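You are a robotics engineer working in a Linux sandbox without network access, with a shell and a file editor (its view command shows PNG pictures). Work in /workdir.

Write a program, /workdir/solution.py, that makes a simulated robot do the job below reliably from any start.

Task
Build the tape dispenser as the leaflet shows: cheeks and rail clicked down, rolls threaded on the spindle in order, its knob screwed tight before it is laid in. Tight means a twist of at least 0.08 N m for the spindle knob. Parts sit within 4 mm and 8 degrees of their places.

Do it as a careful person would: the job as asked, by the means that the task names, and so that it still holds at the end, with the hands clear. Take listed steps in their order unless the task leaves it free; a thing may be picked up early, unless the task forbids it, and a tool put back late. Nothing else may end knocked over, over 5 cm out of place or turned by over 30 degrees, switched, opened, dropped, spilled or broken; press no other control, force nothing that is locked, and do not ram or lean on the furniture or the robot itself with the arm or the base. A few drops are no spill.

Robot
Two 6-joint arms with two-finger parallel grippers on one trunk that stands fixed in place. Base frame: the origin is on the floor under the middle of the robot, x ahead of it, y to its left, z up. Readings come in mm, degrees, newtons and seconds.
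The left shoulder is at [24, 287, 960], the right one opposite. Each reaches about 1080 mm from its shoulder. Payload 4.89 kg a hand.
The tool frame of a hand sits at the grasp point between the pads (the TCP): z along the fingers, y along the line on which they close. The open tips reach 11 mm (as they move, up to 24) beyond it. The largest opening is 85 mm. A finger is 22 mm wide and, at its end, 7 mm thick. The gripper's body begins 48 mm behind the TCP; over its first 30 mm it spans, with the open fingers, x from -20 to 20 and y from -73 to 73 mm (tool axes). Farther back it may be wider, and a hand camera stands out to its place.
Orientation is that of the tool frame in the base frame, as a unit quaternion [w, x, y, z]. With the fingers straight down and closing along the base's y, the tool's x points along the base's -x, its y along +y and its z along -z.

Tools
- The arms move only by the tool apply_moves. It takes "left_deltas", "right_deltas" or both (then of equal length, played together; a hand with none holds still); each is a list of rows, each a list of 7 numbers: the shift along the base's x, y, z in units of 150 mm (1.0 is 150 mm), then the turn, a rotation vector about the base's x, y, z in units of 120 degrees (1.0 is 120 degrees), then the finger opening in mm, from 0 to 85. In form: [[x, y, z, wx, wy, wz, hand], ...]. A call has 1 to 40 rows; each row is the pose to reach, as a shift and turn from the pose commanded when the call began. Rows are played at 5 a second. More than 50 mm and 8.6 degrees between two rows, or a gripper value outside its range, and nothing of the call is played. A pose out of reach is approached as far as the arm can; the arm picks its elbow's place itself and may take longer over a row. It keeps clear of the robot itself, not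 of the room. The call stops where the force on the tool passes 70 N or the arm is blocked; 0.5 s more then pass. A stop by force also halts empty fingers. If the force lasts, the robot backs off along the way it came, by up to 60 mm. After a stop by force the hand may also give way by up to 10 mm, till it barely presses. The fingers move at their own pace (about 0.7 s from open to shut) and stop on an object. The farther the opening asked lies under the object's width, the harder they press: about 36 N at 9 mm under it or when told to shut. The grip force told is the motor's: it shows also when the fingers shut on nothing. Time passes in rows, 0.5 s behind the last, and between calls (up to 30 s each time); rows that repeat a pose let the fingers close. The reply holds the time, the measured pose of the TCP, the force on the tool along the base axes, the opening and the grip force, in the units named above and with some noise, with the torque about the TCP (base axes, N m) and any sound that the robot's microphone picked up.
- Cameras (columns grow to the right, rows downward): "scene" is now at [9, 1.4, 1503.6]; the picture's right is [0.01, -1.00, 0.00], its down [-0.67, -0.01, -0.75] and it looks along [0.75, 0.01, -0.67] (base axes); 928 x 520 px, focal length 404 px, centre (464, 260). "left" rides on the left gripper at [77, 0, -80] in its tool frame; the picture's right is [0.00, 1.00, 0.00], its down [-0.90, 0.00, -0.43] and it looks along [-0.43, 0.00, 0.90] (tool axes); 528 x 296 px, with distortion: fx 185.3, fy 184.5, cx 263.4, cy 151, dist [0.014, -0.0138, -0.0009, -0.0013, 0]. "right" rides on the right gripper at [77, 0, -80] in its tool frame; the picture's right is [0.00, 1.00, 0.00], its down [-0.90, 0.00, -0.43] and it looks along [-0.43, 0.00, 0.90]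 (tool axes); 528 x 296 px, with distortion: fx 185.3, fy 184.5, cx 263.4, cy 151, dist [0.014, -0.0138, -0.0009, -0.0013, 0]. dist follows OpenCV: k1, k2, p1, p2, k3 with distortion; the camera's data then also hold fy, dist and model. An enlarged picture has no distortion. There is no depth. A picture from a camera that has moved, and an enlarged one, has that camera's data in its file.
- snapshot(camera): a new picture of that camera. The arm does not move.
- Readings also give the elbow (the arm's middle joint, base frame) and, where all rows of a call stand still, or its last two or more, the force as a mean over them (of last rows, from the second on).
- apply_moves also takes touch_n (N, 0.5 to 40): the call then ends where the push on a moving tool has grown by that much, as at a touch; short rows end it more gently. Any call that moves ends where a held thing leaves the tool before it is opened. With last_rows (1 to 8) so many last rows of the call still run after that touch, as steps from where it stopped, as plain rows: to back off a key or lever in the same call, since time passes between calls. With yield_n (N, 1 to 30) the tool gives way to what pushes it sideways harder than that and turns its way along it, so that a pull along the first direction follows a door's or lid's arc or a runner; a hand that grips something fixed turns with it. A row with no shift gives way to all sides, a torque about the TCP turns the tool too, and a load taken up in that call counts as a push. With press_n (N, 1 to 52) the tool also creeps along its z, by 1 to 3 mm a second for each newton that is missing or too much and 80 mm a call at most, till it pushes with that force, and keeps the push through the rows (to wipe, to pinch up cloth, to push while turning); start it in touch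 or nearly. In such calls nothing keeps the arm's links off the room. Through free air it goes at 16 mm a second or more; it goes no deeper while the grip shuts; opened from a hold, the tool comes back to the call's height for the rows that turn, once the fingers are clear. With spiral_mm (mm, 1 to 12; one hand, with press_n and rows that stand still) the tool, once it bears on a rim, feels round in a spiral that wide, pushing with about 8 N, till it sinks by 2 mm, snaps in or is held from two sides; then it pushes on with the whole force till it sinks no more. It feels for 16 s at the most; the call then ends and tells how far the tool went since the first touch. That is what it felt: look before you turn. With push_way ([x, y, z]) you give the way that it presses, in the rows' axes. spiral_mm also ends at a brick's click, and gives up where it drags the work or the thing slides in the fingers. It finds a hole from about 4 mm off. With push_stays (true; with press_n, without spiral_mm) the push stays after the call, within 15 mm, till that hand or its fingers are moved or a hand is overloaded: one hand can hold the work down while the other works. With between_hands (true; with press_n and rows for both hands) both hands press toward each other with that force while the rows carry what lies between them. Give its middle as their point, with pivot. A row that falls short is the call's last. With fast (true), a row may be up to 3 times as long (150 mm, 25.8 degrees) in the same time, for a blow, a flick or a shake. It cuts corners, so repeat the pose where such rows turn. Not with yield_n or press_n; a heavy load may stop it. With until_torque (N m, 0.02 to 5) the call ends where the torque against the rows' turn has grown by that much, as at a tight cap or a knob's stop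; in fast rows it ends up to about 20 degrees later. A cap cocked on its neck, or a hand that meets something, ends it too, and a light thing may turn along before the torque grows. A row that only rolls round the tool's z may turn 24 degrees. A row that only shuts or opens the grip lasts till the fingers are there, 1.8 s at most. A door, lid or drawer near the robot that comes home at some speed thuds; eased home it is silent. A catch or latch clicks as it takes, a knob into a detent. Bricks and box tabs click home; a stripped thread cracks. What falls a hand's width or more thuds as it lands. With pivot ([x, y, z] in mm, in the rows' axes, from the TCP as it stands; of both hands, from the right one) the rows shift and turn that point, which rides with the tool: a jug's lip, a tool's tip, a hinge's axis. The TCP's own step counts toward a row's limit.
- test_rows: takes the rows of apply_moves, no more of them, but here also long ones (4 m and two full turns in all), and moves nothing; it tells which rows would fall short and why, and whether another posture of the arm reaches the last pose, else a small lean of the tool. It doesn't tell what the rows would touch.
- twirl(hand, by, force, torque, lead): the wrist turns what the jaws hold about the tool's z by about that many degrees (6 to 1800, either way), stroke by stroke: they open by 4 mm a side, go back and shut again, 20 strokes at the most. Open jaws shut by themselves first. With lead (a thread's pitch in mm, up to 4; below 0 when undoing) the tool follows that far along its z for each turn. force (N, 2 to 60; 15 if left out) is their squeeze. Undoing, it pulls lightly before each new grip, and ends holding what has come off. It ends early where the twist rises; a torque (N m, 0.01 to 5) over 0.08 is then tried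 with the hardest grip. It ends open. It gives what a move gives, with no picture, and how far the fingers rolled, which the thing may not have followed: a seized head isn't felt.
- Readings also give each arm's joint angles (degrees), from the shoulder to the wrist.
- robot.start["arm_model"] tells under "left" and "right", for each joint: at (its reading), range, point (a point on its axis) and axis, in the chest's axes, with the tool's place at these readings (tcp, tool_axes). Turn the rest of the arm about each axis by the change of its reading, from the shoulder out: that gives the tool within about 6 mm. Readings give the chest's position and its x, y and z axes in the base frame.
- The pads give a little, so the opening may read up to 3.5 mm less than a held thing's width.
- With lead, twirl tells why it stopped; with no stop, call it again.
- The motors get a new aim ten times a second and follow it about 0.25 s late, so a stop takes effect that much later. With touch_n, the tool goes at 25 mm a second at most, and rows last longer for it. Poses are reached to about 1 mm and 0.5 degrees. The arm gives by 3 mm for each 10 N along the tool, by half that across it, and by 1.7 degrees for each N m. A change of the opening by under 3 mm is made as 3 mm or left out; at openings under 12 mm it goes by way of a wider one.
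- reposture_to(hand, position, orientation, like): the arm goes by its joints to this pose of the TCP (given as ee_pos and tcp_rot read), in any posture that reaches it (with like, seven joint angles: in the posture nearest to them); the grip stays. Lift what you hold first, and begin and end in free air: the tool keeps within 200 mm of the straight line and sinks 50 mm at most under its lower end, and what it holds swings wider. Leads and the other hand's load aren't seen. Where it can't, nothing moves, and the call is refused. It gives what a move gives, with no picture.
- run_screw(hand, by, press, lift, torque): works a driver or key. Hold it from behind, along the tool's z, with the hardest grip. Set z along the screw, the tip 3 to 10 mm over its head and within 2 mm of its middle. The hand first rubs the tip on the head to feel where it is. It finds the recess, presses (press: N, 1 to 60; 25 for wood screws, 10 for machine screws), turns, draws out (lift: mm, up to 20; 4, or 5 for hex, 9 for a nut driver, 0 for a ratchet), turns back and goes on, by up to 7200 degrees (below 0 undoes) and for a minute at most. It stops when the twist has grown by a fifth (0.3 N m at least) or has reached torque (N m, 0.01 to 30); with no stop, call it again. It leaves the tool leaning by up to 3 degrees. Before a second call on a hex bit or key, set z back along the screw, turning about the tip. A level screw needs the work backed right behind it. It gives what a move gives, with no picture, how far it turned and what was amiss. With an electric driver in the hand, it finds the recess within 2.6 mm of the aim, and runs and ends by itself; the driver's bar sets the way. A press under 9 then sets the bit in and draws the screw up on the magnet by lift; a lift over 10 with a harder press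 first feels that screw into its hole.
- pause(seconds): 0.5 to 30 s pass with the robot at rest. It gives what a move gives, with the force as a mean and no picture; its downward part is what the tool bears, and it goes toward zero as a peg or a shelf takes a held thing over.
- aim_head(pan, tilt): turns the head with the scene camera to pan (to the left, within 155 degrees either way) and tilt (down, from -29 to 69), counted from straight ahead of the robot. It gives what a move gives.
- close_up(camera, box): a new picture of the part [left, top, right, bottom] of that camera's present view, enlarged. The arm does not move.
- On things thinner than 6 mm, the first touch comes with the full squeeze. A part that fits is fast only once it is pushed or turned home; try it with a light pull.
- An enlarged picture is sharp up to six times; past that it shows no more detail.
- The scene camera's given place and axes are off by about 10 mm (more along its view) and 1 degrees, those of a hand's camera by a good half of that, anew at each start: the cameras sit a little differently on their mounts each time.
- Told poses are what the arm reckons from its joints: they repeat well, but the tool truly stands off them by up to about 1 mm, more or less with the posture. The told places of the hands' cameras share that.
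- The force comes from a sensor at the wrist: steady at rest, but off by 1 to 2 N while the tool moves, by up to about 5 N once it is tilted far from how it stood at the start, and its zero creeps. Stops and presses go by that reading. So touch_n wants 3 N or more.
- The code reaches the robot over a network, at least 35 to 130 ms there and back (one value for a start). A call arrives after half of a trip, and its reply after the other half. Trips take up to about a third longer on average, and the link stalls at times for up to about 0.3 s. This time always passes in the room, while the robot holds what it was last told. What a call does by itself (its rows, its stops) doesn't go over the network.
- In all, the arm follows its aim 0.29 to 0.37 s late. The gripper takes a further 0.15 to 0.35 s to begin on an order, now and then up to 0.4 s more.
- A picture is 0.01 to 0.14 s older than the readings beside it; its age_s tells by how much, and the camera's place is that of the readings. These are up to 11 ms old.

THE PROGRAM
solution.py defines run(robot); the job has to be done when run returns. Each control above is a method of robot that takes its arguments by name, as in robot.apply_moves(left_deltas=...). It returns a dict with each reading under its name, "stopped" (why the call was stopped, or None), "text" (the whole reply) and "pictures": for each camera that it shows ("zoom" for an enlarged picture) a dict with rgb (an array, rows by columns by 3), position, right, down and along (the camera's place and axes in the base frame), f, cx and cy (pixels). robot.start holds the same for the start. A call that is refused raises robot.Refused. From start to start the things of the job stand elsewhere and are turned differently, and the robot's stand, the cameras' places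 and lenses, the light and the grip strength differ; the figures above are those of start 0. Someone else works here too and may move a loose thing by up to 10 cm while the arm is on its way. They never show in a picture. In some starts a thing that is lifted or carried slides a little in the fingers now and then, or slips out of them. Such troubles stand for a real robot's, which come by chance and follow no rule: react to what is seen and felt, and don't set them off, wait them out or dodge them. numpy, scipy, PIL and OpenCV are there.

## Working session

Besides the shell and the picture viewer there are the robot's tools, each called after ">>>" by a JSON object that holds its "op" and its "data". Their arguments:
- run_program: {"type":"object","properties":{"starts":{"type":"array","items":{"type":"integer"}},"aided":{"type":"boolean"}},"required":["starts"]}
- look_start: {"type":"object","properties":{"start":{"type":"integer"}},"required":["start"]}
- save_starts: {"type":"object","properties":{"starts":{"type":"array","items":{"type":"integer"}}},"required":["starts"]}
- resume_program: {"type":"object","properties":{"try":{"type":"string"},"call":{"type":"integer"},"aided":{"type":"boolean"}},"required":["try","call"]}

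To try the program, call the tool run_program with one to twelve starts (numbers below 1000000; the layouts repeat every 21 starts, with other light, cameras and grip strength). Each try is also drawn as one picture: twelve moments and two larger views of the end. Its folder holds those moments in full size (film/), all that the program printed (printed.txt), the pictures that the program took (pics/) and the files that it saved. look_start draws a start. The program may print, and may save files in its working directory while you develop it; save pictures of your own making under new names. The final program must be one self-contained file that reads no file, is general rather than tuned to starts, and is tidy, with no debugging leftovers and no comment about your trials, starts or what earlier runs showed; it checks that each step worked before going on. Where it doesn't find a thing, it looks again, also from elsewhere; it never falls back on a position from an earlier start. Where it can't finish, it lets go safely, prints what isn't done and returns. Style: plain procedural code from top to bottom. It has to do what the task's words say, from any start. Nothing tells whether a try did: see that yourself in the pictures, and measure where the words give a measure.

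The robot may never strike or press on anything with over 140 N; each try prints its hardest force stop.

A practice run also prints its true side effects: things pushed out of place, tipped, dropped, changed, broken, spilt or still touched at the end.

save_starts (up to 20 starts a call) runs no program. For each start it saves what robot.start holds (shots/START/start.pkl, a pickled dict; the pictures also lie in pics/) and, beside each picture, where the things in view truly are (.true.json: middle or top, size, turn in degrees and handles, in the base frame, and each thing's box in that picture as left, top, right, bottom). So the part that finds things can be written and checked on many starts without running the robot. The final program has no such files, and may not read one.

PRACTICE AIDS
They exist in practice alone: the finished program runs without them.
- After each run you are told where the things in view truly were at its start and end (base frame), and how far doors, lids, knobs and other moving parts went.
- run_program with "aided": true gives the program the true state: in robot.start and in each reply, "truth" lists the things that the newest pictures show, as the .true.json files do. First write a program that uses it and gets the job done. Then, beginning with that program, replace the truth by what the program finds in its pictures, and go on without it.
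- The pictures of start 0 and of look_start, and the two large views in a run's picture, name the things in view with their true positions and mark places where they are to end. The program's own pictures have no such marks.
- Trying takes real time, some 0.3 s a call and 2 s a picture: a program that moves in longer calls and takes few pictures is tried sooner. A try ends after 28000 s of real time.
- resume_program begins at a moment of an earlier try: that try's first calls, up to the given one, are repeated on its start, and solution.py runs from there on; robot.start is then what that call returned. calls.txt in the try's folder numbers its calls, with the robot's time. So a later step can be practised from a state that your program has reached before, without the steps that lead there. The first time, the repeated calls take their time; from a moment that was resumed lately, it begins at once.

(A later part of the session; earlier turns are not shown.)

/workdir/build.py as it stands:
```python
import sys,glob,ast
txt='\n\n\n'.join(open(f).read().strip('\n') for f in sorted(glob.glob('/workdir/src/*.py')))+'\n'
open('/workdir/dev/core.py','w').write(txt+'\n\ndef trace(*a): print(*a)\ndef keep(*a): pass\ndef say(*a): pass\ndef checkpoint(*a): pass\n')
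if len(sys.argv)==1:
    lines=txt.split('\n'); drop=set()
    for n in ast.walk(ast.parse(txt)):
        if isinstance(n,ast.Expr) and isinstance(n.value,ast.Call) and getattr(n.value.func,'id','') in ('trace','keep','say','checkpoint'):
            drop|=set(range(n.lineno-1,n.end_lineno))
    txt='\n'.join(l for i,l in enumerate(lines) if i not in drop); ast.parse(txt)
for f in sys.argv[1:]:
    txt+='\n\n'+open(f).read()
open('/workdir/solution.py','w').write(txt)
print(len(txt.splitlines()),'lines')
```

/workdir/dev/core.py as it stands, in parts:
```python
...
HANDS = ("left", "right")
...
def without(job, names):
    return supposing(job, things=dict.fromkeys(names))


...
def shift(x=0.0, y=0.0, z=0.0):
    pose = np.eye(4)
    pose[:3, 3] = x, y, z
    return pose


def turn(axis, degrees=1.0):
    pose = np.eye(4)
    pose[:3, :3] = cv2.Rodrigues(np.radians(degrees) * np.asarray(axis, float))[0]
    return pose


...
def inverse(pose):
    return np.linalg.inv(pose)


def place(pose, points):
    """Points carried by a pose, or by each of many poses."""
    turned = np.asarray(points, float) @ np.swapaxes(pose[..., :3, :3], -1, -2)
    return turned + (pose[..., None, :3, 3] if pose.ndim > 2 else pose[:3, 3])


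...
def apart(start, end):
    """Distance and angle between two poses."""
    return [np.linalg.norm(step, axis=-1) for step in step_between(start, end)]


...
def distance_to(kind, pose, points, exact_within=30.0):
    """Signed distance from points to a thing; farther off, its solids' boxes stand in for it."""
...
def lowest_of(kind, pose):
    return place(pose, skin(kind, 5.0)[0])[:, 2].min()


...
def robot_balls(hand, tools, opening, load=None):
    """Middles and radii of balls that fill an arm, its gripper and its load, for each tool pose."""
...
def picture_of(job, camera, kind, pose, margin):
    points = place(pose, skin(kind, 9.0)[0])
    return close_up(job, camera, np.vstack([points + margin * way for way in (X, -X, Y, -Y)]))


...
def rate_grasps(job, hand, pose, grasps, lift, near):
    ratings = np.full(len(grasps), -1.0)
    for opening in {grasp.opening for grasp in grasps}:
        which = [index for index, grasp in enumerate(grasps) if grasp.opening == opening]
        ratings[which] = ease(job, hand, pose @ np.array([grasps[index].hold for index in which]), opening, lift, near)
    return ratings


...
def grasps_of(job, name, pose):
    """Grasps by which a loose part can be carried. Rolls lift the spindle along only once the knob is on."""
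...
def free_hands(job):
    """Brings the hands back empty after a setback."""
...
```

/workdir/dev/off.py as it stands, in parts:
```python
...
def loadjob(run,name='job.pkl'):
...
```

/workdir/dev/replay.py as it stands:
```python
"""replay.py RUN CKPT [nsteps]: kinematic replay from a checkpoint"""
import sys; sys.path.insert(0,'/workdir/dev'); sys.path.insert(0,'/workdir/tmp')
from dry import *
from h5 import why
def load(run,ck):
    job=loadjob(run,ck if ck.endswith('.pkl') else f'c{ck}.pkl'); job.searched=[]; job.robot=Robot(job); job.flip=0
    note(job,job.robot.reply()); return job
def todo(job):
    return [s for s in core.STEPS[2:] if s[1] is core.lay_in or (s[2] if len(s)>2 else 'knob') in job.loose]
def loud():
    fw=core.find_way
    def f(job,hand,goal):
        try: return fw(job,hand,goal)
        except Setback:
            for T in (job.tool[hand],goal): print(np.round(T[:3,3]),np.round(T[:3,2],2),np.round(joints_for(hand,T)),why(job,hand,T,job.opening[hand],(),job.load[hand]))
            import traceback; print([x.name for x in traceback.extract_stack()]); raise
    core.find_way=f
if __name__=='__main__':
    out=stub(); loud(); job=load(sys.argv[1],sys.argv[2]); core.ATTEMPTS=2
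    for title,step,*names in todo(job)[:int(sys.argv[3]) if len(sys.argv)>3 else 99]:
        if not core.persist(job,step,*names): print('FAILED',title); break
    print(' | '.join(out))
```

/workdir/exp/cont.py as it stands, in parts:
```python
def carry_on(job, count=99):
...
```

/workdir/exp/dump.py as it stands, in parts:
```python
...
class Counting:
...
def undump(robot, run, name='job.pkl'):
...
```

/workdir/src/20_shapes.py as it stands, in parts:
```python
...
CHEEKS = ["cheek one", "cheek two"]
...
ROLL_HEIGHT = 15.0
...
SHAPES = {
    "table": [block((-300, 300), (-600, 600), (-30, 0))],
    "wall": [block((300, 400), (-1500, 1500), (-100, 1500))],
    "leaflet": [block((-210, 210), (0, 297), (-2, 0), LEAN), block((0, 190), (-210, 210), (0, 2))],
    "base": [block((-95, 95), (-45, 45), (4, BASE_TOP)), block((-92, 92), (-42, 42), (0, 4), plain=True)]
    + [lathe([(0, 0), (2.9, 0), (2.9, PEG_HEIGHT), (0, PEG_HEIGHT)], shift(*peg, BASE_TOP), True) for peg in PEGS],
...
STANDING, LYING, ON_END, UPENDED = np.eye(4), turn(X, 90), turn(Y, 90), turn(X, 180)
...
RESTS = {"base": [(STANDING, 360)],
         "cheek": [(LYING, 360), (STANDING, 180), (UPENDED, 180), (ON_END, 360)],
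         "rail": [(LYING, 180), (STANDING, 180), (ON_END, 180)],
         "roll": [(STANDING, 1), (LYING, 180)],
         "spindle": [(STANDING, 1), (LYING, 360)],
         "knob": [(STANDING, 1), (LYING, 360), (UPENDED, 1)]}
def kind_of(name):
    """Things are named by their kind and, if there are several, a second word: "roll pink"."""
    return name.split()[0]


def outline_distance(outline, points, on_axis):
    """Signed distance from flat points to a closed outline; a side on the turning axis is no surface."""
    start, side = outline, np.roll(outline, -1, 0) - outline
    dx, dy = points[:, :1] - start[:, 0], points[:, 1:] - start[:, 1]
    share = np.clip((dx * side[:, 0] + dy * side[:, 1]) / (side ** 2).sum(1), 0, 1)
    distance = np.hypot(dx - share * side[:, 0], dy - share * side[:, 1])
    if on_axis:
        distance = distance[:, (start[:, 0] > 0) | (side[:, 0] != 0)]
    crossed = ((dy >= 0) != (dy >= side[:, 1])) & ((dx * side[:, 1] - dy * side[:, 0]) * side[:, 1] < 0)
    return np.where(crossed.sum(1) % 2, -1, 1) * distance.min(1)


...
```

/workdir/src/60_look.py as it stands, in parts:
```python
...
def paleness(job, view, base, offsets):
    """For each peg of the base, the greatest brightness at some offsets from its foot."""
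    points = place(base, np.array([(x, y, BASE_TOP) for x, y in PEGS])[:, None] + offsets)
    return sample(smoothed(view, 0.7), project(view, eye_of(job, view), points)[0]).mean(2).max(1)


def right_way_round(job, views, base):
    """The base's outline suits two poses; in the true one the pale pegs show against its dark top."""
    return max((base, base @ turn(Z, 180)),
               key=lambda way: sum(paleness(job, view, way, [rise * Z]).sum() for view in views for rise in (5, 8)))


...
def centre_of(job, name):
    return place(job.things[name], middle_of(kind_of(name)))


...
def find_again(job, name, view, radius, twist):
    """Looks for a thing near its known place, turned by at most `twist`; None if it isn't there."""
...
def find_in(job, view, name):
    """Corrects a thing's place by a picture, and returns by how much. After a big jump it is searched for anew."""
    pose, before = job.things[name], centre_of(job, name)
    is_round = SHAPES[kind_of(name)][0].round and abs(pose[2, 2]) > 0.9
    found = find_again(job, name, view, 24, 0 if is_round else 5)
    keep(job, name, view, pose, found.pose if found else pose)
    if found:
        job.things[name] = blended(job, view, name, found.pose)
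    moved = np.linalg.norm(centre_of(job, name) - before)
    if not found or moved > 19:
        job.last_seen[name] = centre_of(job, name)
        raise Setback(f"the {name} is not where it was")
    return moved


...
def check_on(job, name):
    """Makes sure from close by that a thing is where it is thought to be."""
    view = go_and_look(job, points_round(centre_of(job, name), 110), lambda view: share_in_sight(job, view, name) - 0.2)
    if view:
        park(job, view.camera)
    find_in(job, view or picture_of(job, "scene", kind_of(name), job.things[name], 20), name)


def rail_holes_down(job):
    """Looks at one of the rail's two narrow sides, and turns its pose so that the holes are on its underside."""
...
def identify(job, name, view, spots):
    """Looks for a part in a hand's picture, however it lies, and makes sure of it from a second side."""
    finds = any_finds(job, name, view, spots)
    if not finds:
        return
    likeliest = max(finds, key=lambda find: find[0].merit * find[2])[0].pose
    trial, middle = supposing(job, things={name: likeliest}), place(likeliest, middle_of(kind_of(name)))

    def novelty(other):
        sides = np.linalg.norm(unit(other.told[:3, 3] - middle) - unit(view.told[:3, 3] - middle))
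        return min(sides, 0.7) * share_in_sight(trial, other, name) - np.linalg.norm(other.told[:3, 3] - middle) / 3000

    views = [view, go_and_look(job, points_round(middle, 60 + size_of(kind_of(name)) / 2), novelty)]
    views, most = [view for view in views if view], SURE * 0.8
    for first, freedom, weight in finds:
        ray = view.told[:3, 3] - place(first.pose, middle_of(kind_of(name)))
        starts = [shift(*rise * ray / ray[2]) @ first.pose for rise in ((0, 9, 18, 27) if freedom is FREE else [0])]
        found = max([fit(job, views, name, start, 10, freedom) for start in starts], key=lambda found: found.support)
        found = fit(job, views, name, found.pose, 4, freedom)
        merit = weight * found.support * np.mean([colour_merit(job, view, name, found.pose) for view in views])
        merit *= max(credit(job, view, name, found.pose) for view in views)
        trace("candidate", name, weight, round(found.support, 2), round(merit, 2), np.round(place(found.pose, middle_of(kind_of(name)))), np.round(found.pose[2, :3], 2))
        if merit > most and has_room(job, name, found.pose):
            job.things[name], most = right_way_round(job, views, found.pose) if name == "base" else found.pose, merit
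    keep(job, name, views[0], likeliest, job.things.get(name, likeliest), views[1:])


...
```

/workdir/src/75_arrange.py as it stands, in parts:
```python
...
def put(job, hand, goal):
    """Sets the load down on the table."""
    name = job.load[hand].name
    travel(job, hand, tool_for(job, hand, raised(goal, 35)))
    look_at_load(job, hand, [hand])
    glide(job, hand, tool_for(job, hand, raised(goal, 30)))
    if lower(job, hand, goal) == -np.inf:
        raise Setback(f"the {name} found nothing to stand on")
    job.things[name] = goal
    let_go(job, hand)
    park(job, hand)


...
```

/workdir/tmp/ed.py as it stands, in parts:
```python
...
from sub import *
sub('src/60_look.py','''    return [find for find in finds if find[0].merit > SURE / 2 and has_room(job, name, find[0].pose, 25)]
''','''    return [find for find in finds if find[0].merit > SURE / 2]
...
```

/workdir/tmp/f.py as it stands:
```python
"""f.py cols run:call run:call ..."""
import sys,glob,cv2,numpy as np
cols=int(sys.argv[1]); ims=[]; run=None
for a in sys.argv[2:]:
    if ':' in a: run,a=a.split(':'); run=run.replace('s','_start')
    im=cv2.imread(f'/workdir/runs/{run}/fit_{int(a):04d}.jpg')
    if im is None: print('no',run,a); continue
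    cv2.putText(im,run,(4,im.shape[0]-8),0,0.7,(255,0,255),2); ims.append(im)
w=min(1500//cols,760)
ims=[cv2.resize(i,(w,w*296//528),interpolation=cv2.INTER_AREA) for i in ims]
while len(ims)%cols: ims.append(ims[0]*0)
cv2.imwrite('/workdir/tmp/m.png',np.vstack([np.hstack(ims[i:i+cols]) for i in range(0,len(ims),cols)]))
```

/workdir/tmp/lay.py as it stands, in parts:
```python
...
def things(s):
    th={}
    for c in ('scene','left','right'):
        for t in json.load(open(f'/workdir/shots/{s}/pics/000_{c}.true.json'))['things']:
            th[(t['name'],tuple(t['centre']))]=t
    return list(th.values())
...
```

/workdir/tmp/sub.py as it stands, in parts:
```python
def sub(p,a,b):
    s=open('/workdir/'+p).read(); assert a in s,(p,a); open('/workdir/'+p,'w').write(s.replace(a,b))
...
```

View /workdir/runs/037_start109/film.png

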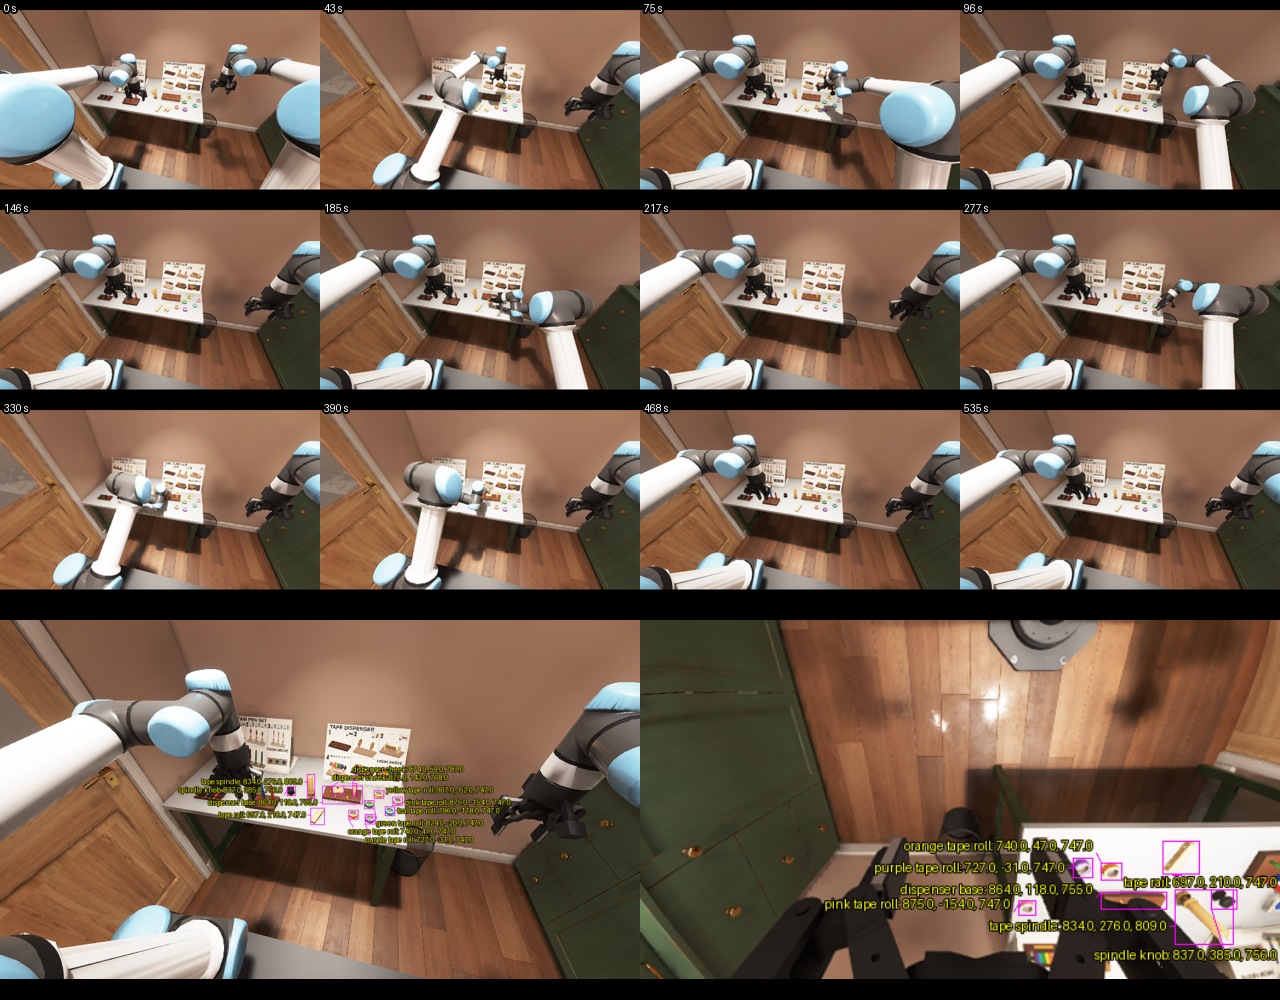

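```bash
cd /workdir && python tmp/f.py 3 037s109:106 107 116 117 120 121 135 144 164; sed -n '1,200p' runs/037_start109/trace.txt | grep -v " again \| candidate " | sed -n 14,50p | cut -c1-170
```

```text
25 51
26 ===== find the parts robot time 100.5 cpu 79
32 look base [-0.7 -0.2] [0.67 0.8 ]
32 comfort 1.0
32 ===== have the base within reach robot time 141.4 cpu 83
35 cheek one right -15 0.6
38 look cheek one [0.6 0.7] [0.76 0.8 ]
40 look cheek one [ 0.4 -0.1] [0.69 0.8 ]
47 in hand cheek one left right 0.59 54.0 [ 0.1  0.  -0.2 -0.5]
54 in hand cheek one right 0.63 14.0 [ 0.4 -0.5 -1.4 -0.4]
55 look base [-0.3 -0.3] [0.68 0.8 ]
59 touch True 10.7
60 press 10 F [-1.7, -0.2, 9.3] T [-0.07, 0.05, -0.02] gap 14.0 
60 pressed to 2.6
61 press 14 F [-2.8, 0.9, 14.0] T [-0.02, 0.08, -0.02] gap 14.0 
62 press 19 F [-4.4, -1.5, 18.9] T [-0.11, 0.09, -0.02] gap 14.0 heard: snap
69 look base [0.1 0.1] [0.66 0.8 ]
69 ===== click cheek one down robot time 211.4 cpu 87
73 move aside cheek two left 0 [771. 142. 747.] [0. 1. 0.]
76 look cheek two [ 1.7 -1.5] [0.74 0.81]
78 look cheek two [ 1.1 -0.6] [0.61 0.8 ]
82 in hand cheek two left 0.43 54.0 [-1.7 -1.6  0.3  0.9]
84 touch True -0.2
87 cheek two left -45 0.55
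90 look cheek two [-2.9  1.1] [0.66 0.82]
92 look cheek two [1.6 0.3] [0.45 0.8 ]
99 in hand cheek two right left 0.42 54.0 [ 0.7  0.1 -0.4  0.9]
106 in hand cheek two left 0.63 14.0 [ 0.1  0.1 -0.2  0. ]
107 look base [ 2.  -0.9] [0.2 0.8]
111 touch True 11.2
112 press 11 F [1.9, 0.2, 11.5] T [0.05, 0.5, 0.07] gap 14.0 
112 pressed to 11.3
113 press 11 F [4.6, 1.0, 9.0] T [0.03, 0.32, 0.02] gap 14.0 the left tool went since the first touch: [0.1, -0.6, -0.4]
113 pressed to 10.7
116 in hand cheek two left 0.64 14.0 [-0.  -0.2 -0.3  0.1]
117 look base [-1.1  0.7] [0.19 0.8 ]
121 in hand cheek two right 0.32 14.0 [ 3.7 -1.3  3.3 -0.6]
```

View /workdir/tmp/m.png

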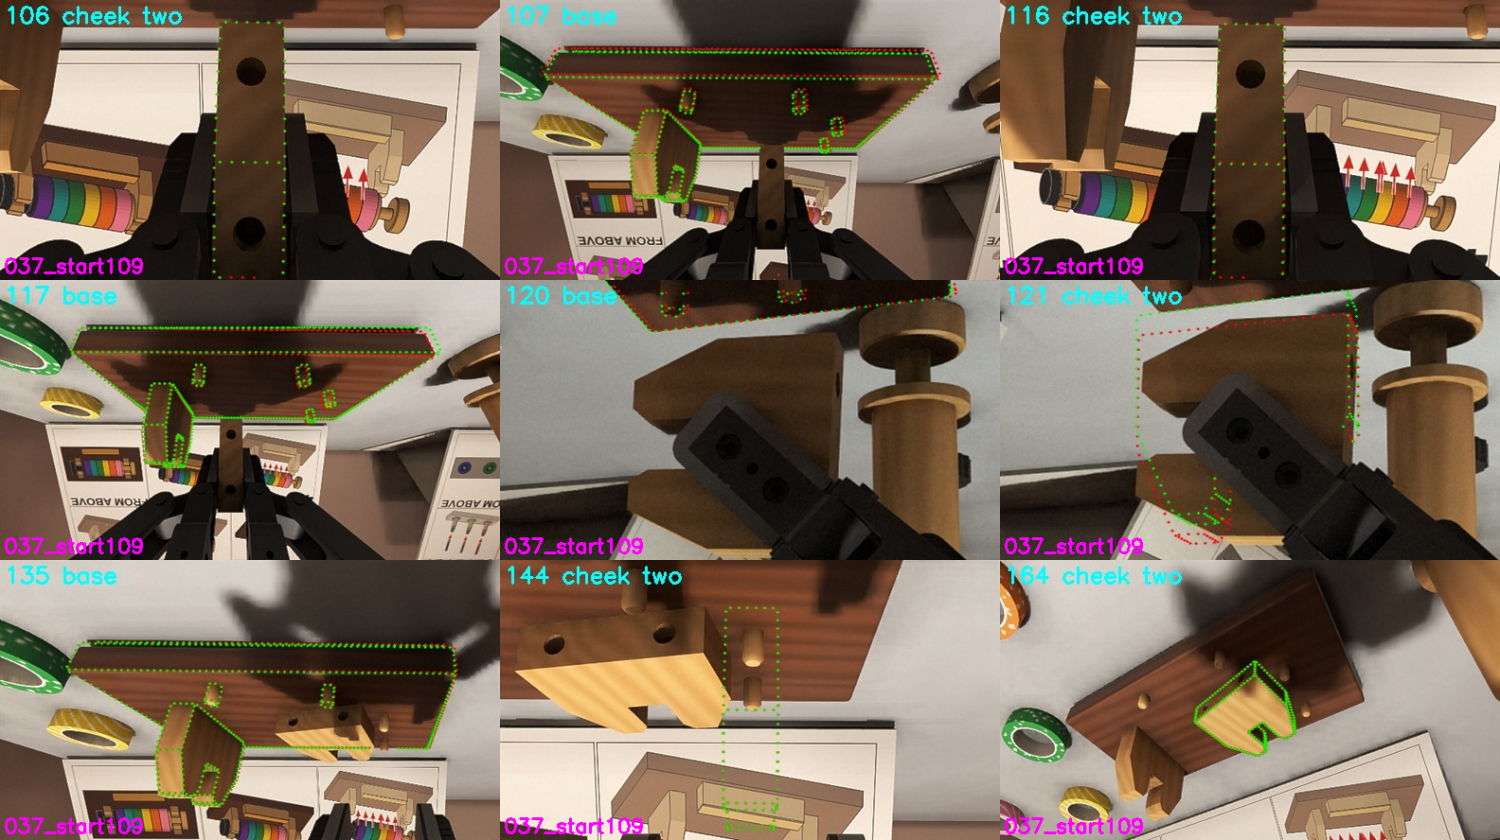

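```bash
cd /workdir && python tmp/f.py 3 037s109:76 78 82 90 92 99; sed -n '1,16p' runs/037_start109/trace.txt | grep -v " again \| candidate " | cut -c1-170; grep "again cheek two" runs/037_start109/trace.txt; cat tmp/c1.py; cat tmp/c4.py
```

```text
6 base 0.48/0.33
6 spindle 0.40/0.28
6 cheek one 0.47/0.33
6 cheek two 0.38/0.23
6 rail 0.57/0.40
6 knob 0.36/0.25
6 roll pink 0.38/0.30
6 roll orange 0.48/0.36
6 roll yellow 0.44/0.30
6 roll green 0.55/0.41
6 roll teal 0.46/0.33
6 roll purple 0.55/0.42
25 again cheek two left 0.28 0.1
29 again cheek two scene 0.42 0.33
35 again cheek two scene 0.42 0.32
73 again cheek two scene 0.42 0.33
76 again cheek two left 0.35 0.2
78 again cheek two left 0.4 0.26
90 again cheek two right 0.32 0.19
92 again cheek two right 0.38 0.17
144 again cheek two left 0.34 0.08
161 again cheek two scene 0.49 0.31
164 again cheek two left 0.45 0.32
168 again cheek two scene 0.49 0.32
171 again cheek two left 0.59 0.38
175 again cheek two scene 0.49 0.31
178 again cheek two right 0.53 0.34
182 again cheek two scene 0.49 0.32
185 again cheek two right 0.54 0.37
import sys; sys.path.insert(0,'/workdir/dev')
from replay import *
for run,ck,s in (('033_start11','27',11),('033_start7','98',7)):
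    job=load(run,ck); T=true_table(s)@shift(-8,0,0)
    print(run,'true table',T[:2,3].round())
    for n,P in job.things.items(): print('  ',n,mid(n,P).round(),round(yaw_of(P),1),P[2,:3].round(1))
    if job.clutter is not None:
        idx=np.argwhere(job.clutter<0); P=place(job.things['table'],idx*8+CLUTTER_CORNER)
        lab,n=ndimage.label(job.clutter<0)
        for k in range(1,n+1):
            P=place(job.things['table'],np.argwhere(lab==k)*8+CLUTTER_CORNER); print('   clutter',len(P),P.min(0).round(),P.max(0).round())
"""first stage of the survey on recorded runs: margins between the true and the best false find"""
import sys; sys.path.insert(0,'/workdir/tmp'); sys.path.insert(0,'/workdir/dev')
from c3 import *
core.trace=lambda *a: None
for run in sys.argv[1:]:
    s=int(run.split('start')[1])%21
    truth=loadjob('017_start19').things if s==19 else true_things(s)
    job,pics=first(run); out=[]
    for name in PARTS:
        ts=[mid(k,v) for k,v in truth.items() if kind_of(k)==kind_of(name) and (k==name or 'cheek' in k)]
        finds=resting_finds(job,name,pics)
        d=[min(np.linalg.norm(mid(name,f.pose)-t) for t in ts) for f in finds]
        good=max([f.merit for f,e in zip(finds,d) if e<45],default=0); bad=max([f.merit for f,e in zip(finds,d) if e>=45],default=0)
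        if good<0.22 or bad>0.6*good: out.append(f'{name} {good:.2f}/{bad:.2f}')
        f=finds[0] if finds else None
        if f and (f.merit>SURE or f.merit>SURE/2 and f.support>0.3): job.things[name]=f.pose
    print(run,' | '.join(out),flush=True)
```

View /workdir/tmp/m.png

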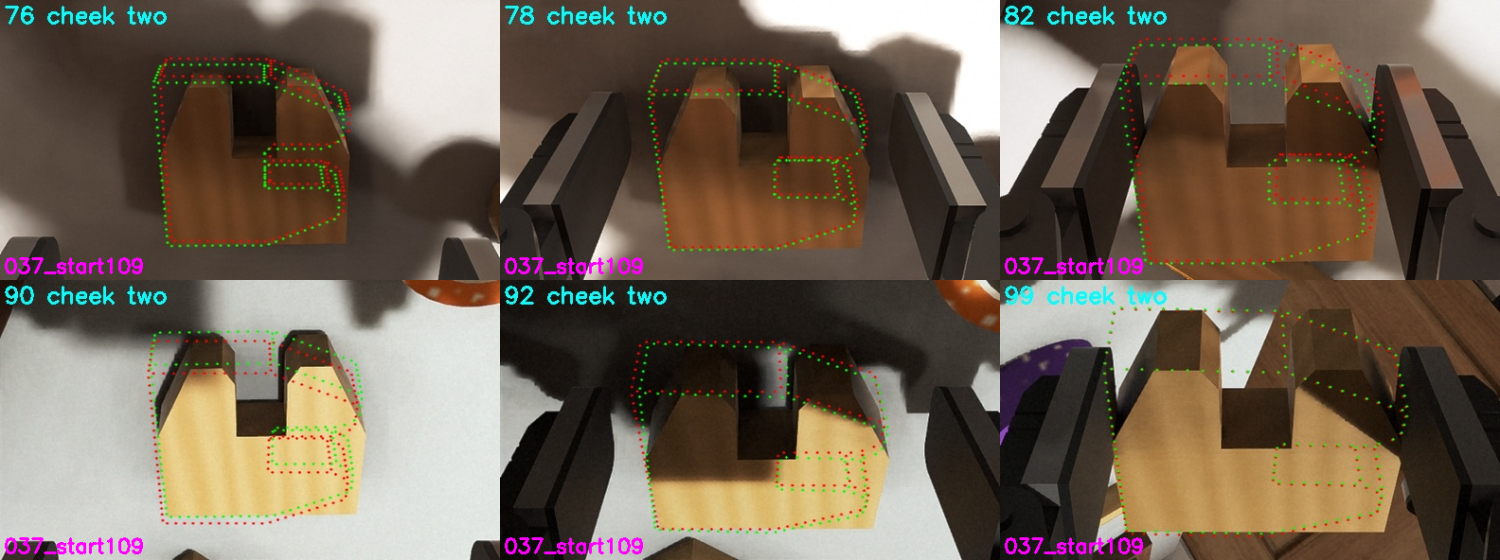

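```bash
cd /workdir && cat dev/replay.py | head -60; cat > tmp/d1.py <<'E'
import sys; sys.path.insert(0,'/workdir/dev')
from replay import *
job=load('037_start109','s164')
name='cheek two'; pose=job.things[name]; print(pose.round(2)); print(job.things['base'].round(2), job.cramped)
print(place(inverse(job.things['base'])@pose,[(-27,0,0),(27,0,0),(17,0,52),(-17,0,52)]).round(1), lowest_of('cheek',pose))
for cr in (False,True):
    job.cramped=cr
    gs=grasps_of(job,name,pose); print(len(gs))
    for hand in HANDS:
        r=rate_grasps(job,hand,pose,gs,30,(name,'table','base'))
        r2=rate_grasps(without(job,['base']),hand,pose,gs,30,(name,'table','base'))
        i=np.argsort(-r)[:3]; print(cr,hand,[(round(r[k],2),gs[k].tilt,gs[k].width,gs[k].opening) for k in i],'no base',r2.max().round(2),(r2>0).sum())
        for k in np.argsort(-r2)[:6]:
            t=pose@gs[k].hold; m,rad=robot_balls(hand,t,gs[k].opening); d=distance_to('base',job.things['base'],m[0])-rad
            print('    ',gs[k].tilt,gs[k].width,gs[k].opening,round(r2[k],2),d.min().round(1),place(inverse(job.things['base']),m[0][d.argmin()]).round(0))
E
python tmp/d1.py
```

```text
"""replay.py RUN CKPT [nsteps]: kinematic replay from a checkpoint"""
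import sys; sys.path.insert(0,'/workdir/dev'); sys.path.insert(0,'/workdir/tmp')
from dry import *
from h5 import why
def load(run,ck):
    job=loadjob(run,ck if ck.endswith('.pkl') else f'c{ck}.pkl'); job.searched=[]; job.robot=Robot(job); job.flip=0
    note(job,job.robot.reply()); return job
def todo(job):
    return [s for s in core.STEPS[2:] if s[1] is core.lay_in or (s[2] if len(s)>2 else 'knob') in job.loose]
def loud():
    fw=core.find_way
    def f(job,hand,goal):
        try: return fw(job,hand,goal)
        except Setback:
            for T in (job.tool[hand],goal): print(np.round(T[:3,3]),np.round(T[:3,2],2),np.round(joints_for(hand,T)),why(job,hand,T,job.opening[hand],(),job.load[hand]))
            import traceback; print([x.name for x in traceback.extract_stack()]); raise
    core.find_way=f
if __name__=='__main__':
    out=stub(); loud(); job=load(sys.argv[1],sys.argv[2]); core.ATTEMPTS=2
    for title,step,*names in todo(job)[:int(sys.argv[3]) if len(sys.argv)>3 else 99]:
        if not core.persist(job,step,*names): print('FAILED',title); break
    print(' | '.join(out))Traceback (most recent call last):
  File "/workdir/tmp/d1.py", line 3, in <module>
    job=load('037_start109','s164')
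  File "/workdir/dev/replay.py", line 6, in load
    job=loadjob(run,ck if ck.endswith('.pkl') else f'c{ck}.pkl'); job.searched=[]; job.robot=Robot(job); job.flip=0
  File "/workdir/dev/off.py", line 42, in loadjob
    j=pickle.load(open(f'/workdir/runs/{run}/{name}','rb'))
                  ~~~~^^^^^^^^^^^^^^^^^^^^^^^^^^^^^^^^^^^^
FileNotFoundError: [Errno 2] No such file or directory: '/workdir/runs/037_start109/cs164.pkl'
```

```bash
cd /workdir && sed -i "s/'s164')/'s164.pkl')/" tmp/d1.py && python tmp/d1.py
```

```text
[[ 2.2000e-01  1.0000e-02  9.8000e-01  8.4986e+02]
 [-9.8000e-01  1.0000e-02  2.2000e-01  1.3725e+02]
 [-0.0000e+00 -1.0000e+00  1.0000e-02  7.6781e+02]
 [ 0.0000e+00  0.0000e+00  0.0000e+00  1.0000e+00]]
[[ 1.0000e-02  1.0000e+00  0.0000e+00  8.6295e+02]
 [-1.0000e+00  1.0000e-02  0.0000e+00  1.1701e+02]
 [ 0.0000e+00  0.0000e+00  1.0000e+00  7.4000e+02]
 [ 0.0000e+00  0.0000e+00  0.0000e+00  1.0000e+00]] True
[[-46.8 -18.5  27.9]
 [  6.1  -7.3  27.7]
 [-14.5  41.5  28.5]
 [-47.8  34.4  28.5]] 760.7451824355106
54
False left [(np.float64(1.0), 0, 52, 70.0), (np.float64(1.0), 0, 52, 70.0), (np.float64(1.0), 15, 52, 70.0)] no base 1.0 20
     -15 54 72.0 1.0 -1.4 [-62.  -6.  33.]
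     0 54 72.0 1.0 -3.5 [-62.  -6.  31.]
     -45 54 72.0 1.0 -1.0 [-61. -11.  31.]
     -30 54 72.0 1.0 -0.3 [-61. -12.  31.]
     0 52 70.0 1.0 6.2 [-12. -24.  30.]
     0 52 70.0 1.0 6.2 [  2. -21.  30.]
False right [(np.float64(-0.02), 60, 54, 72.0), (np.float64(-0.45), -60, 54, 72.0), (np.float64(-0.45), 15, 54, 72.0)] no base 0.65 4
     -30 54 72.0 0.65 -0.3 [-61. -12.  31.]
     -45 54 72.0 0.4 -1.0 [-61. -11.  31.]
     30 54 72.0 0.23 -0.3 [-61. -12.  31.]
     45 54 72.0 0.14 -1.0 [-61. -11.  31.]
     60 54 72.0 -0.02 -3.2 [-62.  -8.  30.]
     -60 54 72.0 -0.45 -3.2 [-62.  -8.  30.]
288
True left [(np.float64(1.0), 15, 52, 70.0), (np.float64(1.0), 7, 52, 59), (np.float64(1.0), 0, 52, 59)] no base 1.0 139
     15 52 70.0 1.0 6.8 [-11. -24.  31.]
     0 52 70.0 1.0 -1.2 [-30. -28.  30.]
     -7 52 59 1.0 0.9 [-32. -26.  37.]
     0 52 59 1.0 3.3 [ -8. -17.  27.]
     -7 52 59 1.0 3.7 [ -7. -17.  28.]
     0 52 59 1.0 3.3 [  7. -14.  27.]
True right [(np.float64(0.55), -35, 54, 61), (np.float64(0.55), -28, 54, 61), (np.float64(0.43), -42, 54, 61)] no base 0.74 30
     -21 54 61 0.74 -0.4 [-56.  -9.  34.]
     -28 54 61 0.7 1.0 [-61.   0.  38.]
     -28 54 61 0.67 -2.5 [-57.  -3.  32.]
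     -28 54 61 0.65 0.9 [-56.  -9.  35.]
     -30 54 72.0 0.65 -0.3 [-61. -12.  31.]
     -21 54 61 0.64 -3.1 [-57.  -3.  31.]
```

```bash
cd /workdir && cat > tmp/p1.py <<'E'
import sys; sys.path.insert(0,'/workdir/tmp')
from sub import *
L='src/60_look.py'
sub(L,'''    """Corrects a thing's place by a picture, and returns by how much. After a big jump it is searched for anew."""
    pose, before = job.things[name], centre_of(job, name)
    is_round = SHAPES[kind_of(name)][0].round and abs(pose[2, 2]) > 0.9
    found = find_again(job, name, view, 24, 0 if is_round else 5)
''','''    """Corrects a thing's place by a picture, and returns by how much. After a big jump it is searched for anew.
    A lying cheek is nearly square, so it is tried in every turn."""
    kind, pose, before = kind_of(name), job.things[name], centre_of(job, name)
    twist = 0 if SHAPES[kind][0].round and abs(pose[2, 2]) > 0.9 else 180 if kind == "cheek" and pose[2, 1] > 0.9 else 5
    found = find_again(job, name, view, 24, twist)
''')
sub(L,'''    if not found or moved > 19:''','''    if not found or moved > 19 or twist and apart(pose, found.pose)[1] > 25:''')
sub(L,'''            job.things[name], most = right_way_round(job, views, found.pose) if name == "base" else found.pose, merit
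''','''            pose, most = plainest(kind_of(name), found.pose), merit
            job.things[name] = right_way_round(job, views, pose) if name == "base" else pose
''')
sub('src/20_shapes.py','''def outline_distance(''','''def plainest(kind, pose):
    """Of the poses that give a part the same outline, the one nearest to how it is handed out."""
    twins = [pose, pose @ turn(Z, 180)] + ([pose @ shift(z=ROLL_HEIGHT) @ UPENDED] if kind == "roll" else [])
    return max(twins, key=lambda twin: twin[2, :3] @ RESTS[kind][0][0][2, :3])


def outline_distance(''')
sub('src/75_arrange.py','''    job.things[name] = goal
''','''    job.things[name] = plainest(kind_of(name), goal)
''')
sub(L,'''    """Makes sure from close by that a thing is where it is thought to be."""
''','''    """Makes sure from close by that a thing is where it is thought to be, and the bare base the right way round."""
''')
sub(L,'''    find_in(job, view or picture_of(job, "scene", kind_of(name), job.things[name], 20), name)
''','''    find_in(job, view or picture_of(job, "scene", kind_of(name), job.things[name], 20), name)
    if view and name == "base" and CHEEKS[0] in job.loose and CHEEKS[0] not in job.seats:
        job.things[name] = right_way_round(job, [view], job.things[name])
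''')
E
python tmp/p1.py && python build.py exp/dump.py && sed -n 30,60p dev/off.py; cat > tmp/d2.py <<'E'
import sys,glob,pickle,os; sys.path.insert(0,'/workdir/dev')
from replay import *
core.trace=lambda *a: None
files=sorted(glob.glob('/workdir/runs/03[3-9]_*/v*.pkl')); k,n=int(sys.argv[1]),int(sys.argv[2])
runs=sorted({f.split('/')[-2] for f in files})[k::n]
for run in runs:
    first=True; out=[]
    for f in [f for f in files if run+'/' in f]:
        e=pickle.load(open(f,'rb')).extra
        if e['by']!='find_in' or not (kind_of(e['name'])=='cheek' or e['name']=='base' and first): continue
        job=loadjob(run,os.path.basename(f)); v=e['view']; v.rgb=v.rgb.astype(np.float32); name=e['name']; pose=e['before']
        if name=='base':
            first=False; P=e['after']
            s=[sum(paleness(job,v,w,[r*Z]).sum() for r in (5,8))/12 for w in (P,P@turn(Z,180))]; out.append(f'base {s[0]-s[1]:.2f}'); continue
        if pose[2,1]<0.9: continue
        job.things[name]=pose
        a=find_again(job,name,v,24,180)
        # and from a wrong start
        wrong=[]
        for yaw in (90,180):
            m=centre_of(job,name); job.things[name]=shift(*m)@turn(Z,yaw)@shift(*-m)@pose
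            b=find_again(job,name,v,24,180); wrong.append(b and round(apart(b.pose,a.pose if a else pose)[1])); job.things[name]=pose
        out.append(f"{f[-8:-4]} {a and round(apart(a.pose,pose)[1])} {a and round(a.support,2)} {wrong}")
    print(run,' | '.join(out),flush=True)
E
nproc; for k in 0 1 2 3; do OMP_NUM_THREADS=1 python tmp/d2.py $k 4 > tmp/d2_$k.txt 2>&1 & done; wait; cat tmp/d2_?.txt
```

```text
2477 lines
        if nm=='dispenser base': out['base']=shift(c[0],c[1],z)@turn(Z,t['yaw'])
        elif nm=='tape spindle': out['spindle']=shift(c[0],c[1],z)
        elif nm=='spindle knob': out['knob']=shift(c[0],c[1],z)
        elif nm.endswith('tape roll'): out['roll '+nm.split()[0]]=shift(c[0],c[1],z)
        elif nm=='tape rail': out['rail']=shift(*c)@turn(Z,t['yaw'])@turn(X,90)@shift(0,0,-12)
        elif nm=='dispenser cheek': n+=1; out[f'cheek {n}']=shift(*c)@turn(Z,t['yaw']+90)@turn(X,90)@shift(0,0,-26)
    return out
def true_table(s):
    red=[x for x in lay.things(s) if x['name']=='red pen barrel'][0]['centre']
    return shift(red[0],red[1],740)@turn(Z,-45 if s in(3,6,13,18,19) else 0)@shift(170,-40,0)
def mid(name,T): return place(T,middle_of(kind_of(name)))
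def loadjob(run,name='job.pkl'):
    j=pickle.load(open(f'/workdir/runs/{run}/{name}','rb'))
    def fix(o,seen):
        if id(o) in seen: return
        seen.add(id(o))
        if isinstance(o,SimpleNamespace):
            if hasattr(o,'maps'): o.rgb=o.rgb.astype(np.float32); o.size=np.array(o.rgb.shape[1::-1]); vars(o).setdefault('loads',{})
            for v in vars(o).values(): fix(v,seen)
        elif isinstance(o,(list,tuple)):
            for v in o: fix(v,seen)
        elif isinstance(o,dict):
            for v in o.values(): fix(v,seen)
    vars(j).setdefault('loose',list(PARTS)); vars(j).setdefault('headroom',0.); vars(j).setdefault('girth',0.); vars(j).setdefault('knob_turns',0.); SHAPES.update(getattr(j,'shapes',{})); TINTS.update(getattr(j,'tints',{})); skin.cache_clear(); bounds_of.cache_clear()
    fix(j,set()); return j
def drawall(job,v,k=1):
    im=None
    for n,T in job.things.items():
        if n!='wall': im=draw(job,v,n,T,im,k=k,col=(0,0,255) if kind_of(n) in('table','leaflet') else (255,0,0))
    return im
2
033_start10 0036 0 0.68 [0, 0] | 0038 0 0.69 [0, 0] | base 0.27 | 0075 0 0.73 [0, 0] | 0077 0 0.7 [0, 0]
033_start7 0035 0 0.69 [0, 0] | 0037 0 0.77 [0, 0] | base 0.56 | 0070 0 0.67 [0, 0] | 0072 0 0.68 [0, 0]
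034_start2 base 0.61 | 0039 0 0.66 [0, 0] | 0041 None None [None, None] | 0057 0 0.71 [0, 0] | 0059 0 0.55 [0, 0] | 0098 0 0.63 [0, 0] | 0105 0 0.7 [0, 0] | 0112 0 0.54 [0, 0] | 0119 0 0.63 [0, 0] | 0126 0 0.66 [0, 0]
035_start2 base 0.47 | 0104 0 0.66 [0, 0] | 0113 0 0.59 [0, 0] | 0116 0 0.72 [0, 0] | 0118 0 0.63 [0, 0]
036_start36 base 0.39 | 0039 1 0.55 [0, 0] | 0041 2 0.51 [0, 0] | 0076 0 0.56 [0, 0] | 0078 0 0.47 [0, 0]
037_start109 base 0.38 | 0038 0 0.66 [0, 0] | 0040 1 0.59 [0, 0] | 0076 91 0.65 [0, 0] | 0078 91 0.62 [0, 0] | 0090 91 0.59 [0, 0] | 0092 90 0.62 [0, 0]
037_start37 base 0.37 | 0049 1 0.62 [0, 0] | 0051 0 0.6 [0, 0] | 0085 1 0.62 [0, 0] | 0087 1 0.48 [0, 0]
033_start11 0036 1 0.54 [0, 0] | 0038 0 0.39 [0, 0] | 0049 0 0.46 [0, 0] | 0051 None None [None, None] | 0065 1 0.54 [0, 0] | 0067 0 0.4 [0, 0] | 0079 1 0.56 [0, 0] | 0081 1 0.53 [0, 0] | 0097 1 0.52 [0, 0] | 0099 0 0.44 [89, 0] | 0111 0 0.59 [0, 0] | 0113 2 0.44 [0, 0] | 0129 1 0.57 [0, 0] | 0131 3 0.47 [0, 0] | 0143 1 0.62 [0, 0] | 0145 0 0.49 [0, 0] | 0160 0 0.62 [0, 0] | 0162 1 0.48 [0, 0] | 0173 0 0.58 [0, 0] | 0175 0 0.47 [2, 2]
033_start9 0036 0 0.65 [0, 0] | 0038 0 0.58 [0, 0] | base 0.25 | 0073 1 0.6 [0, 0] | 0075 0 0.6 [0, 0]
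034_start6 base 0.43 | 0038 1 0.58 [0, 0] | 0040 1 0.46 [0, 0] | 0075 1 0.51 [0, 0] | 0077 0 0.44 [0, 0]
036_start23 base 0.41 | 0038 0 0.72 [0, 0] | 0040 0 0.74 [0, 0] | 0077 0 0.63 [0, 0] | 0086 0 0.51 [0, 0] | 0089 0 0.64 [0, 0] | 0091 0 0.68 [0, 0]
036_start37 base 0.35 | 0065 0 0.64 [0, 0] | 0067 1 0.57 [0, 0] | 0102 1 0.6 [0, 0] | 0104 1 0.59 [1, 1]
037_start117 base 0.63 | 0038 0 0.69 [0, 0] | 0040 1 0.55 [0, 0] | 0075 0 0.62 [0, 0] | 0077 0 0.52 [0, 0]
033_start3 0036 0 0.71 [0, 0] | 0038 0 0.75 [0, 0] | base 0.36 | 0071 0 0.62 [0, 0] | 0073 0 0.69 [0, 0]
034_start0 base 0.38 | 0063 0 0.63 [0, 0] | 0065 1 0.55 [0, 0] | 0100 0 0.64 [0, 0] | 0102 1 0.56 [0, 0]
034_start7 base 0.71 | 0038 0 0.65 [0, 0] | 0040 0 0.72 [0, 0] | 0073 0 0.67 [0, 0] | 0075 0 0.65 [0, 0]
036_start32 base 0.36 | 0038 0 0.69 [0, 0] | 0040 0 0.54 [91, 0] | 0076 0 0.65 [0, 0] | 0078 1 0.51 [0, 0]
036_start39 base 0.58 | 0037 0 0.68 [0, 0] | 0039 0 0.66 [0, 0] | 0073 0 0.66 [0, 0] | 0075 1 0.6 [1, 1]
037_start122 base 0.44 | 0069 0 0.69 [0, 0] | 0071 0 0.66 [0, 0] | 0105 0 0.66 [0, 0] | 0107 0 0.6 [0, 0]
033_start5 0034 0 0.63 [0, 0] | 0036 0 0.62 [0, 0] | base 0.46 | 0070 0 0.63 [0, 0] | 0072 0 0.6 [90, 180]
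034_start13 base 0.66 | 0039 0 0.7 [0, 0] | 0041 0 0.61 [0, 0] | 0061 0 0.6 [0, 0] | 0063 0 0.6 [0, 0] | 0082 0 0.62 [0, 0] | 0084 1 0.55 [0, 0] | 0124 0 0.67 [0, 0] | 0126 0 0.62 [0, 0]
034_start8 base 0.46 | 0038 0 0.67 [0, 0] | 0040 0 0.72 [0, 0] | 0076 0 0.67 [0, 0] | 0078 None None [None, None] | 0093 0 0.69 [0, 0] | 0095 0 0.64 [0, 0]
036_start35 base 0.44 | 0039 1 0.61 [0, 0] | 0041 1 0.49 [0, 0] | 0077 0 0.65 [0, 0] | 0079 1 0.51 [89, 0]
037_start106 base 0.53 | 0038 0 0.66 [0, 0] | 0040 0 0.59 [0, 0] | 0079 0 0.74 [0, 0] | 0081 0 0.71 [0, 0]
037_start124 base 0.58 | 0039 0 0.56 [0, 0] | 0041 0 0.62 [0, 0] | 0077 0 0.7 [0, 0] | 0079 0 0.63 [0, 0]
```

```bash
cd /workdir && cat exp/cont.py exp/e.py
```

```text
def carry_on(job, count=99):
    left = [s for s in STEPS[1:] if s[1] in (lay_in, draw_base) or (s[2] if len(s) > 2 else 'knob') in job.loose][:count]
    while left and persist(job, *left[0][1:]):
        checkpoint(job, left[0][0])
        left.pop(0)
    persist(job, free_hands)
    print("Not done: " + ", ".join(title for title, *_ in left) + "." if left else "built")
    checkpoint(job, "end")


def run(robot):
    job = undump(Counting(robot), '034_start2', 'c91.pkl')
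    carry_on(job, 2)
```

```bash
cd /workdir && cat > exp/e.py <<'E'


def run(robot):
    job = undump(Counting(robot), '037_start109', 's144.pkl')
    free_hands(job)
    carry_on(job, 3)
E
python build.py exp/dump.py exp/cont.py exp/e.py
```

```text
2497 lines
```

>>> {"op": "resume_program", "data": {"try": "037_start109", "call": 144}}

```text
start 109: the program ran to its end; ended at 658 s after 112 calls; force stops 0; side effects: none; picture: runs/038_start109/film.png
truly, at the start (base frame, mm): dispenser base middle [863.0, 118.0, 755.0], turned -90.0 degrees; tape spindle middle [834.0, 276.0, 809.0], turned -180.0 degrees; pink tape roll middle [875.0, -154.0, 747.0], turned 85.0 degrees; orange tape roll middle [740.0, 47.0, 747.0], turned -75.0 degrees; yellow tape roll middle [907.0, -62.0, 747.0], turned -139.0 degrees; green tape roll middle [824.0, -20.0, 747.0], turned 171.0 degrees; teal tape roll middle [796.0, -118.0, 747.0], turned 54.0 degrees; purple tape roll middle [727.0, -31.0, 747.0], turned 42.0 degrees; dispenser cheek middle [920.0, 313.0, 747.0], turned -64.0 degrees; dispenser cheek middle [695.0, 133.0, 747.0], turned 157.0 degrees; tape rail middle [697.0, 210.0, 747.0], turned 164.0 degrees; spindle knob middle [837.0, 385.0, 756.0], turned 58.0 degrees; red pen barrel middle [755.0, 450.0, 805.0], turned 180.0 degrees; blue ink cartridge middle [705.0, 550.0, 775.0], turned 180.0 degrees; peg block middle [730.0, 500.0, 759.0], turned -90.0 degrees; green pen barrel middle [755.0, 550.0, 805.0], turned 180.0 degrees
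truly, at the end (base frame, mm): dispenser base middle [864.0, 118.0, 755.0], turned -90.0 degrees; tape spindle middle [834.0, 276.0, 809.0], turned -180.0 degrees; pink tape roll middle [875.0, -154.0, 747.0], turned 85.0 degrees; orange tape roll middle [740.0, 47.0, 747.0], turned -75.0 degrees; yellow tape roll middle [907.0, -62.0, 747.0], turned -139.0 degrees; green tape roll middle [824.0, -20.0, 747.0], turned 171.0 degrees; teal tape roll middle [796.0, -118.0, 747.0], turned 54.0 degrees; purple tape roll middle [727.0, -31.0, 747.0], turned 42.0 degrees; dispenser cheek middle [874.0, 177.0, 787.0], turned -90.0 degrees; dispenser cheek middle [874.0, 59.0, 787.0], turned 90.0 degrees; tape rail middle [831.0, 118.0, 773.0], turned -90.0 degrees; spindle knob middle [837.0, 385.0, 756.0], turned 58.0 degrees
built
```

```bash
cd /workdir && python build.py exp/dump.py
```

```text
2477 lines
```

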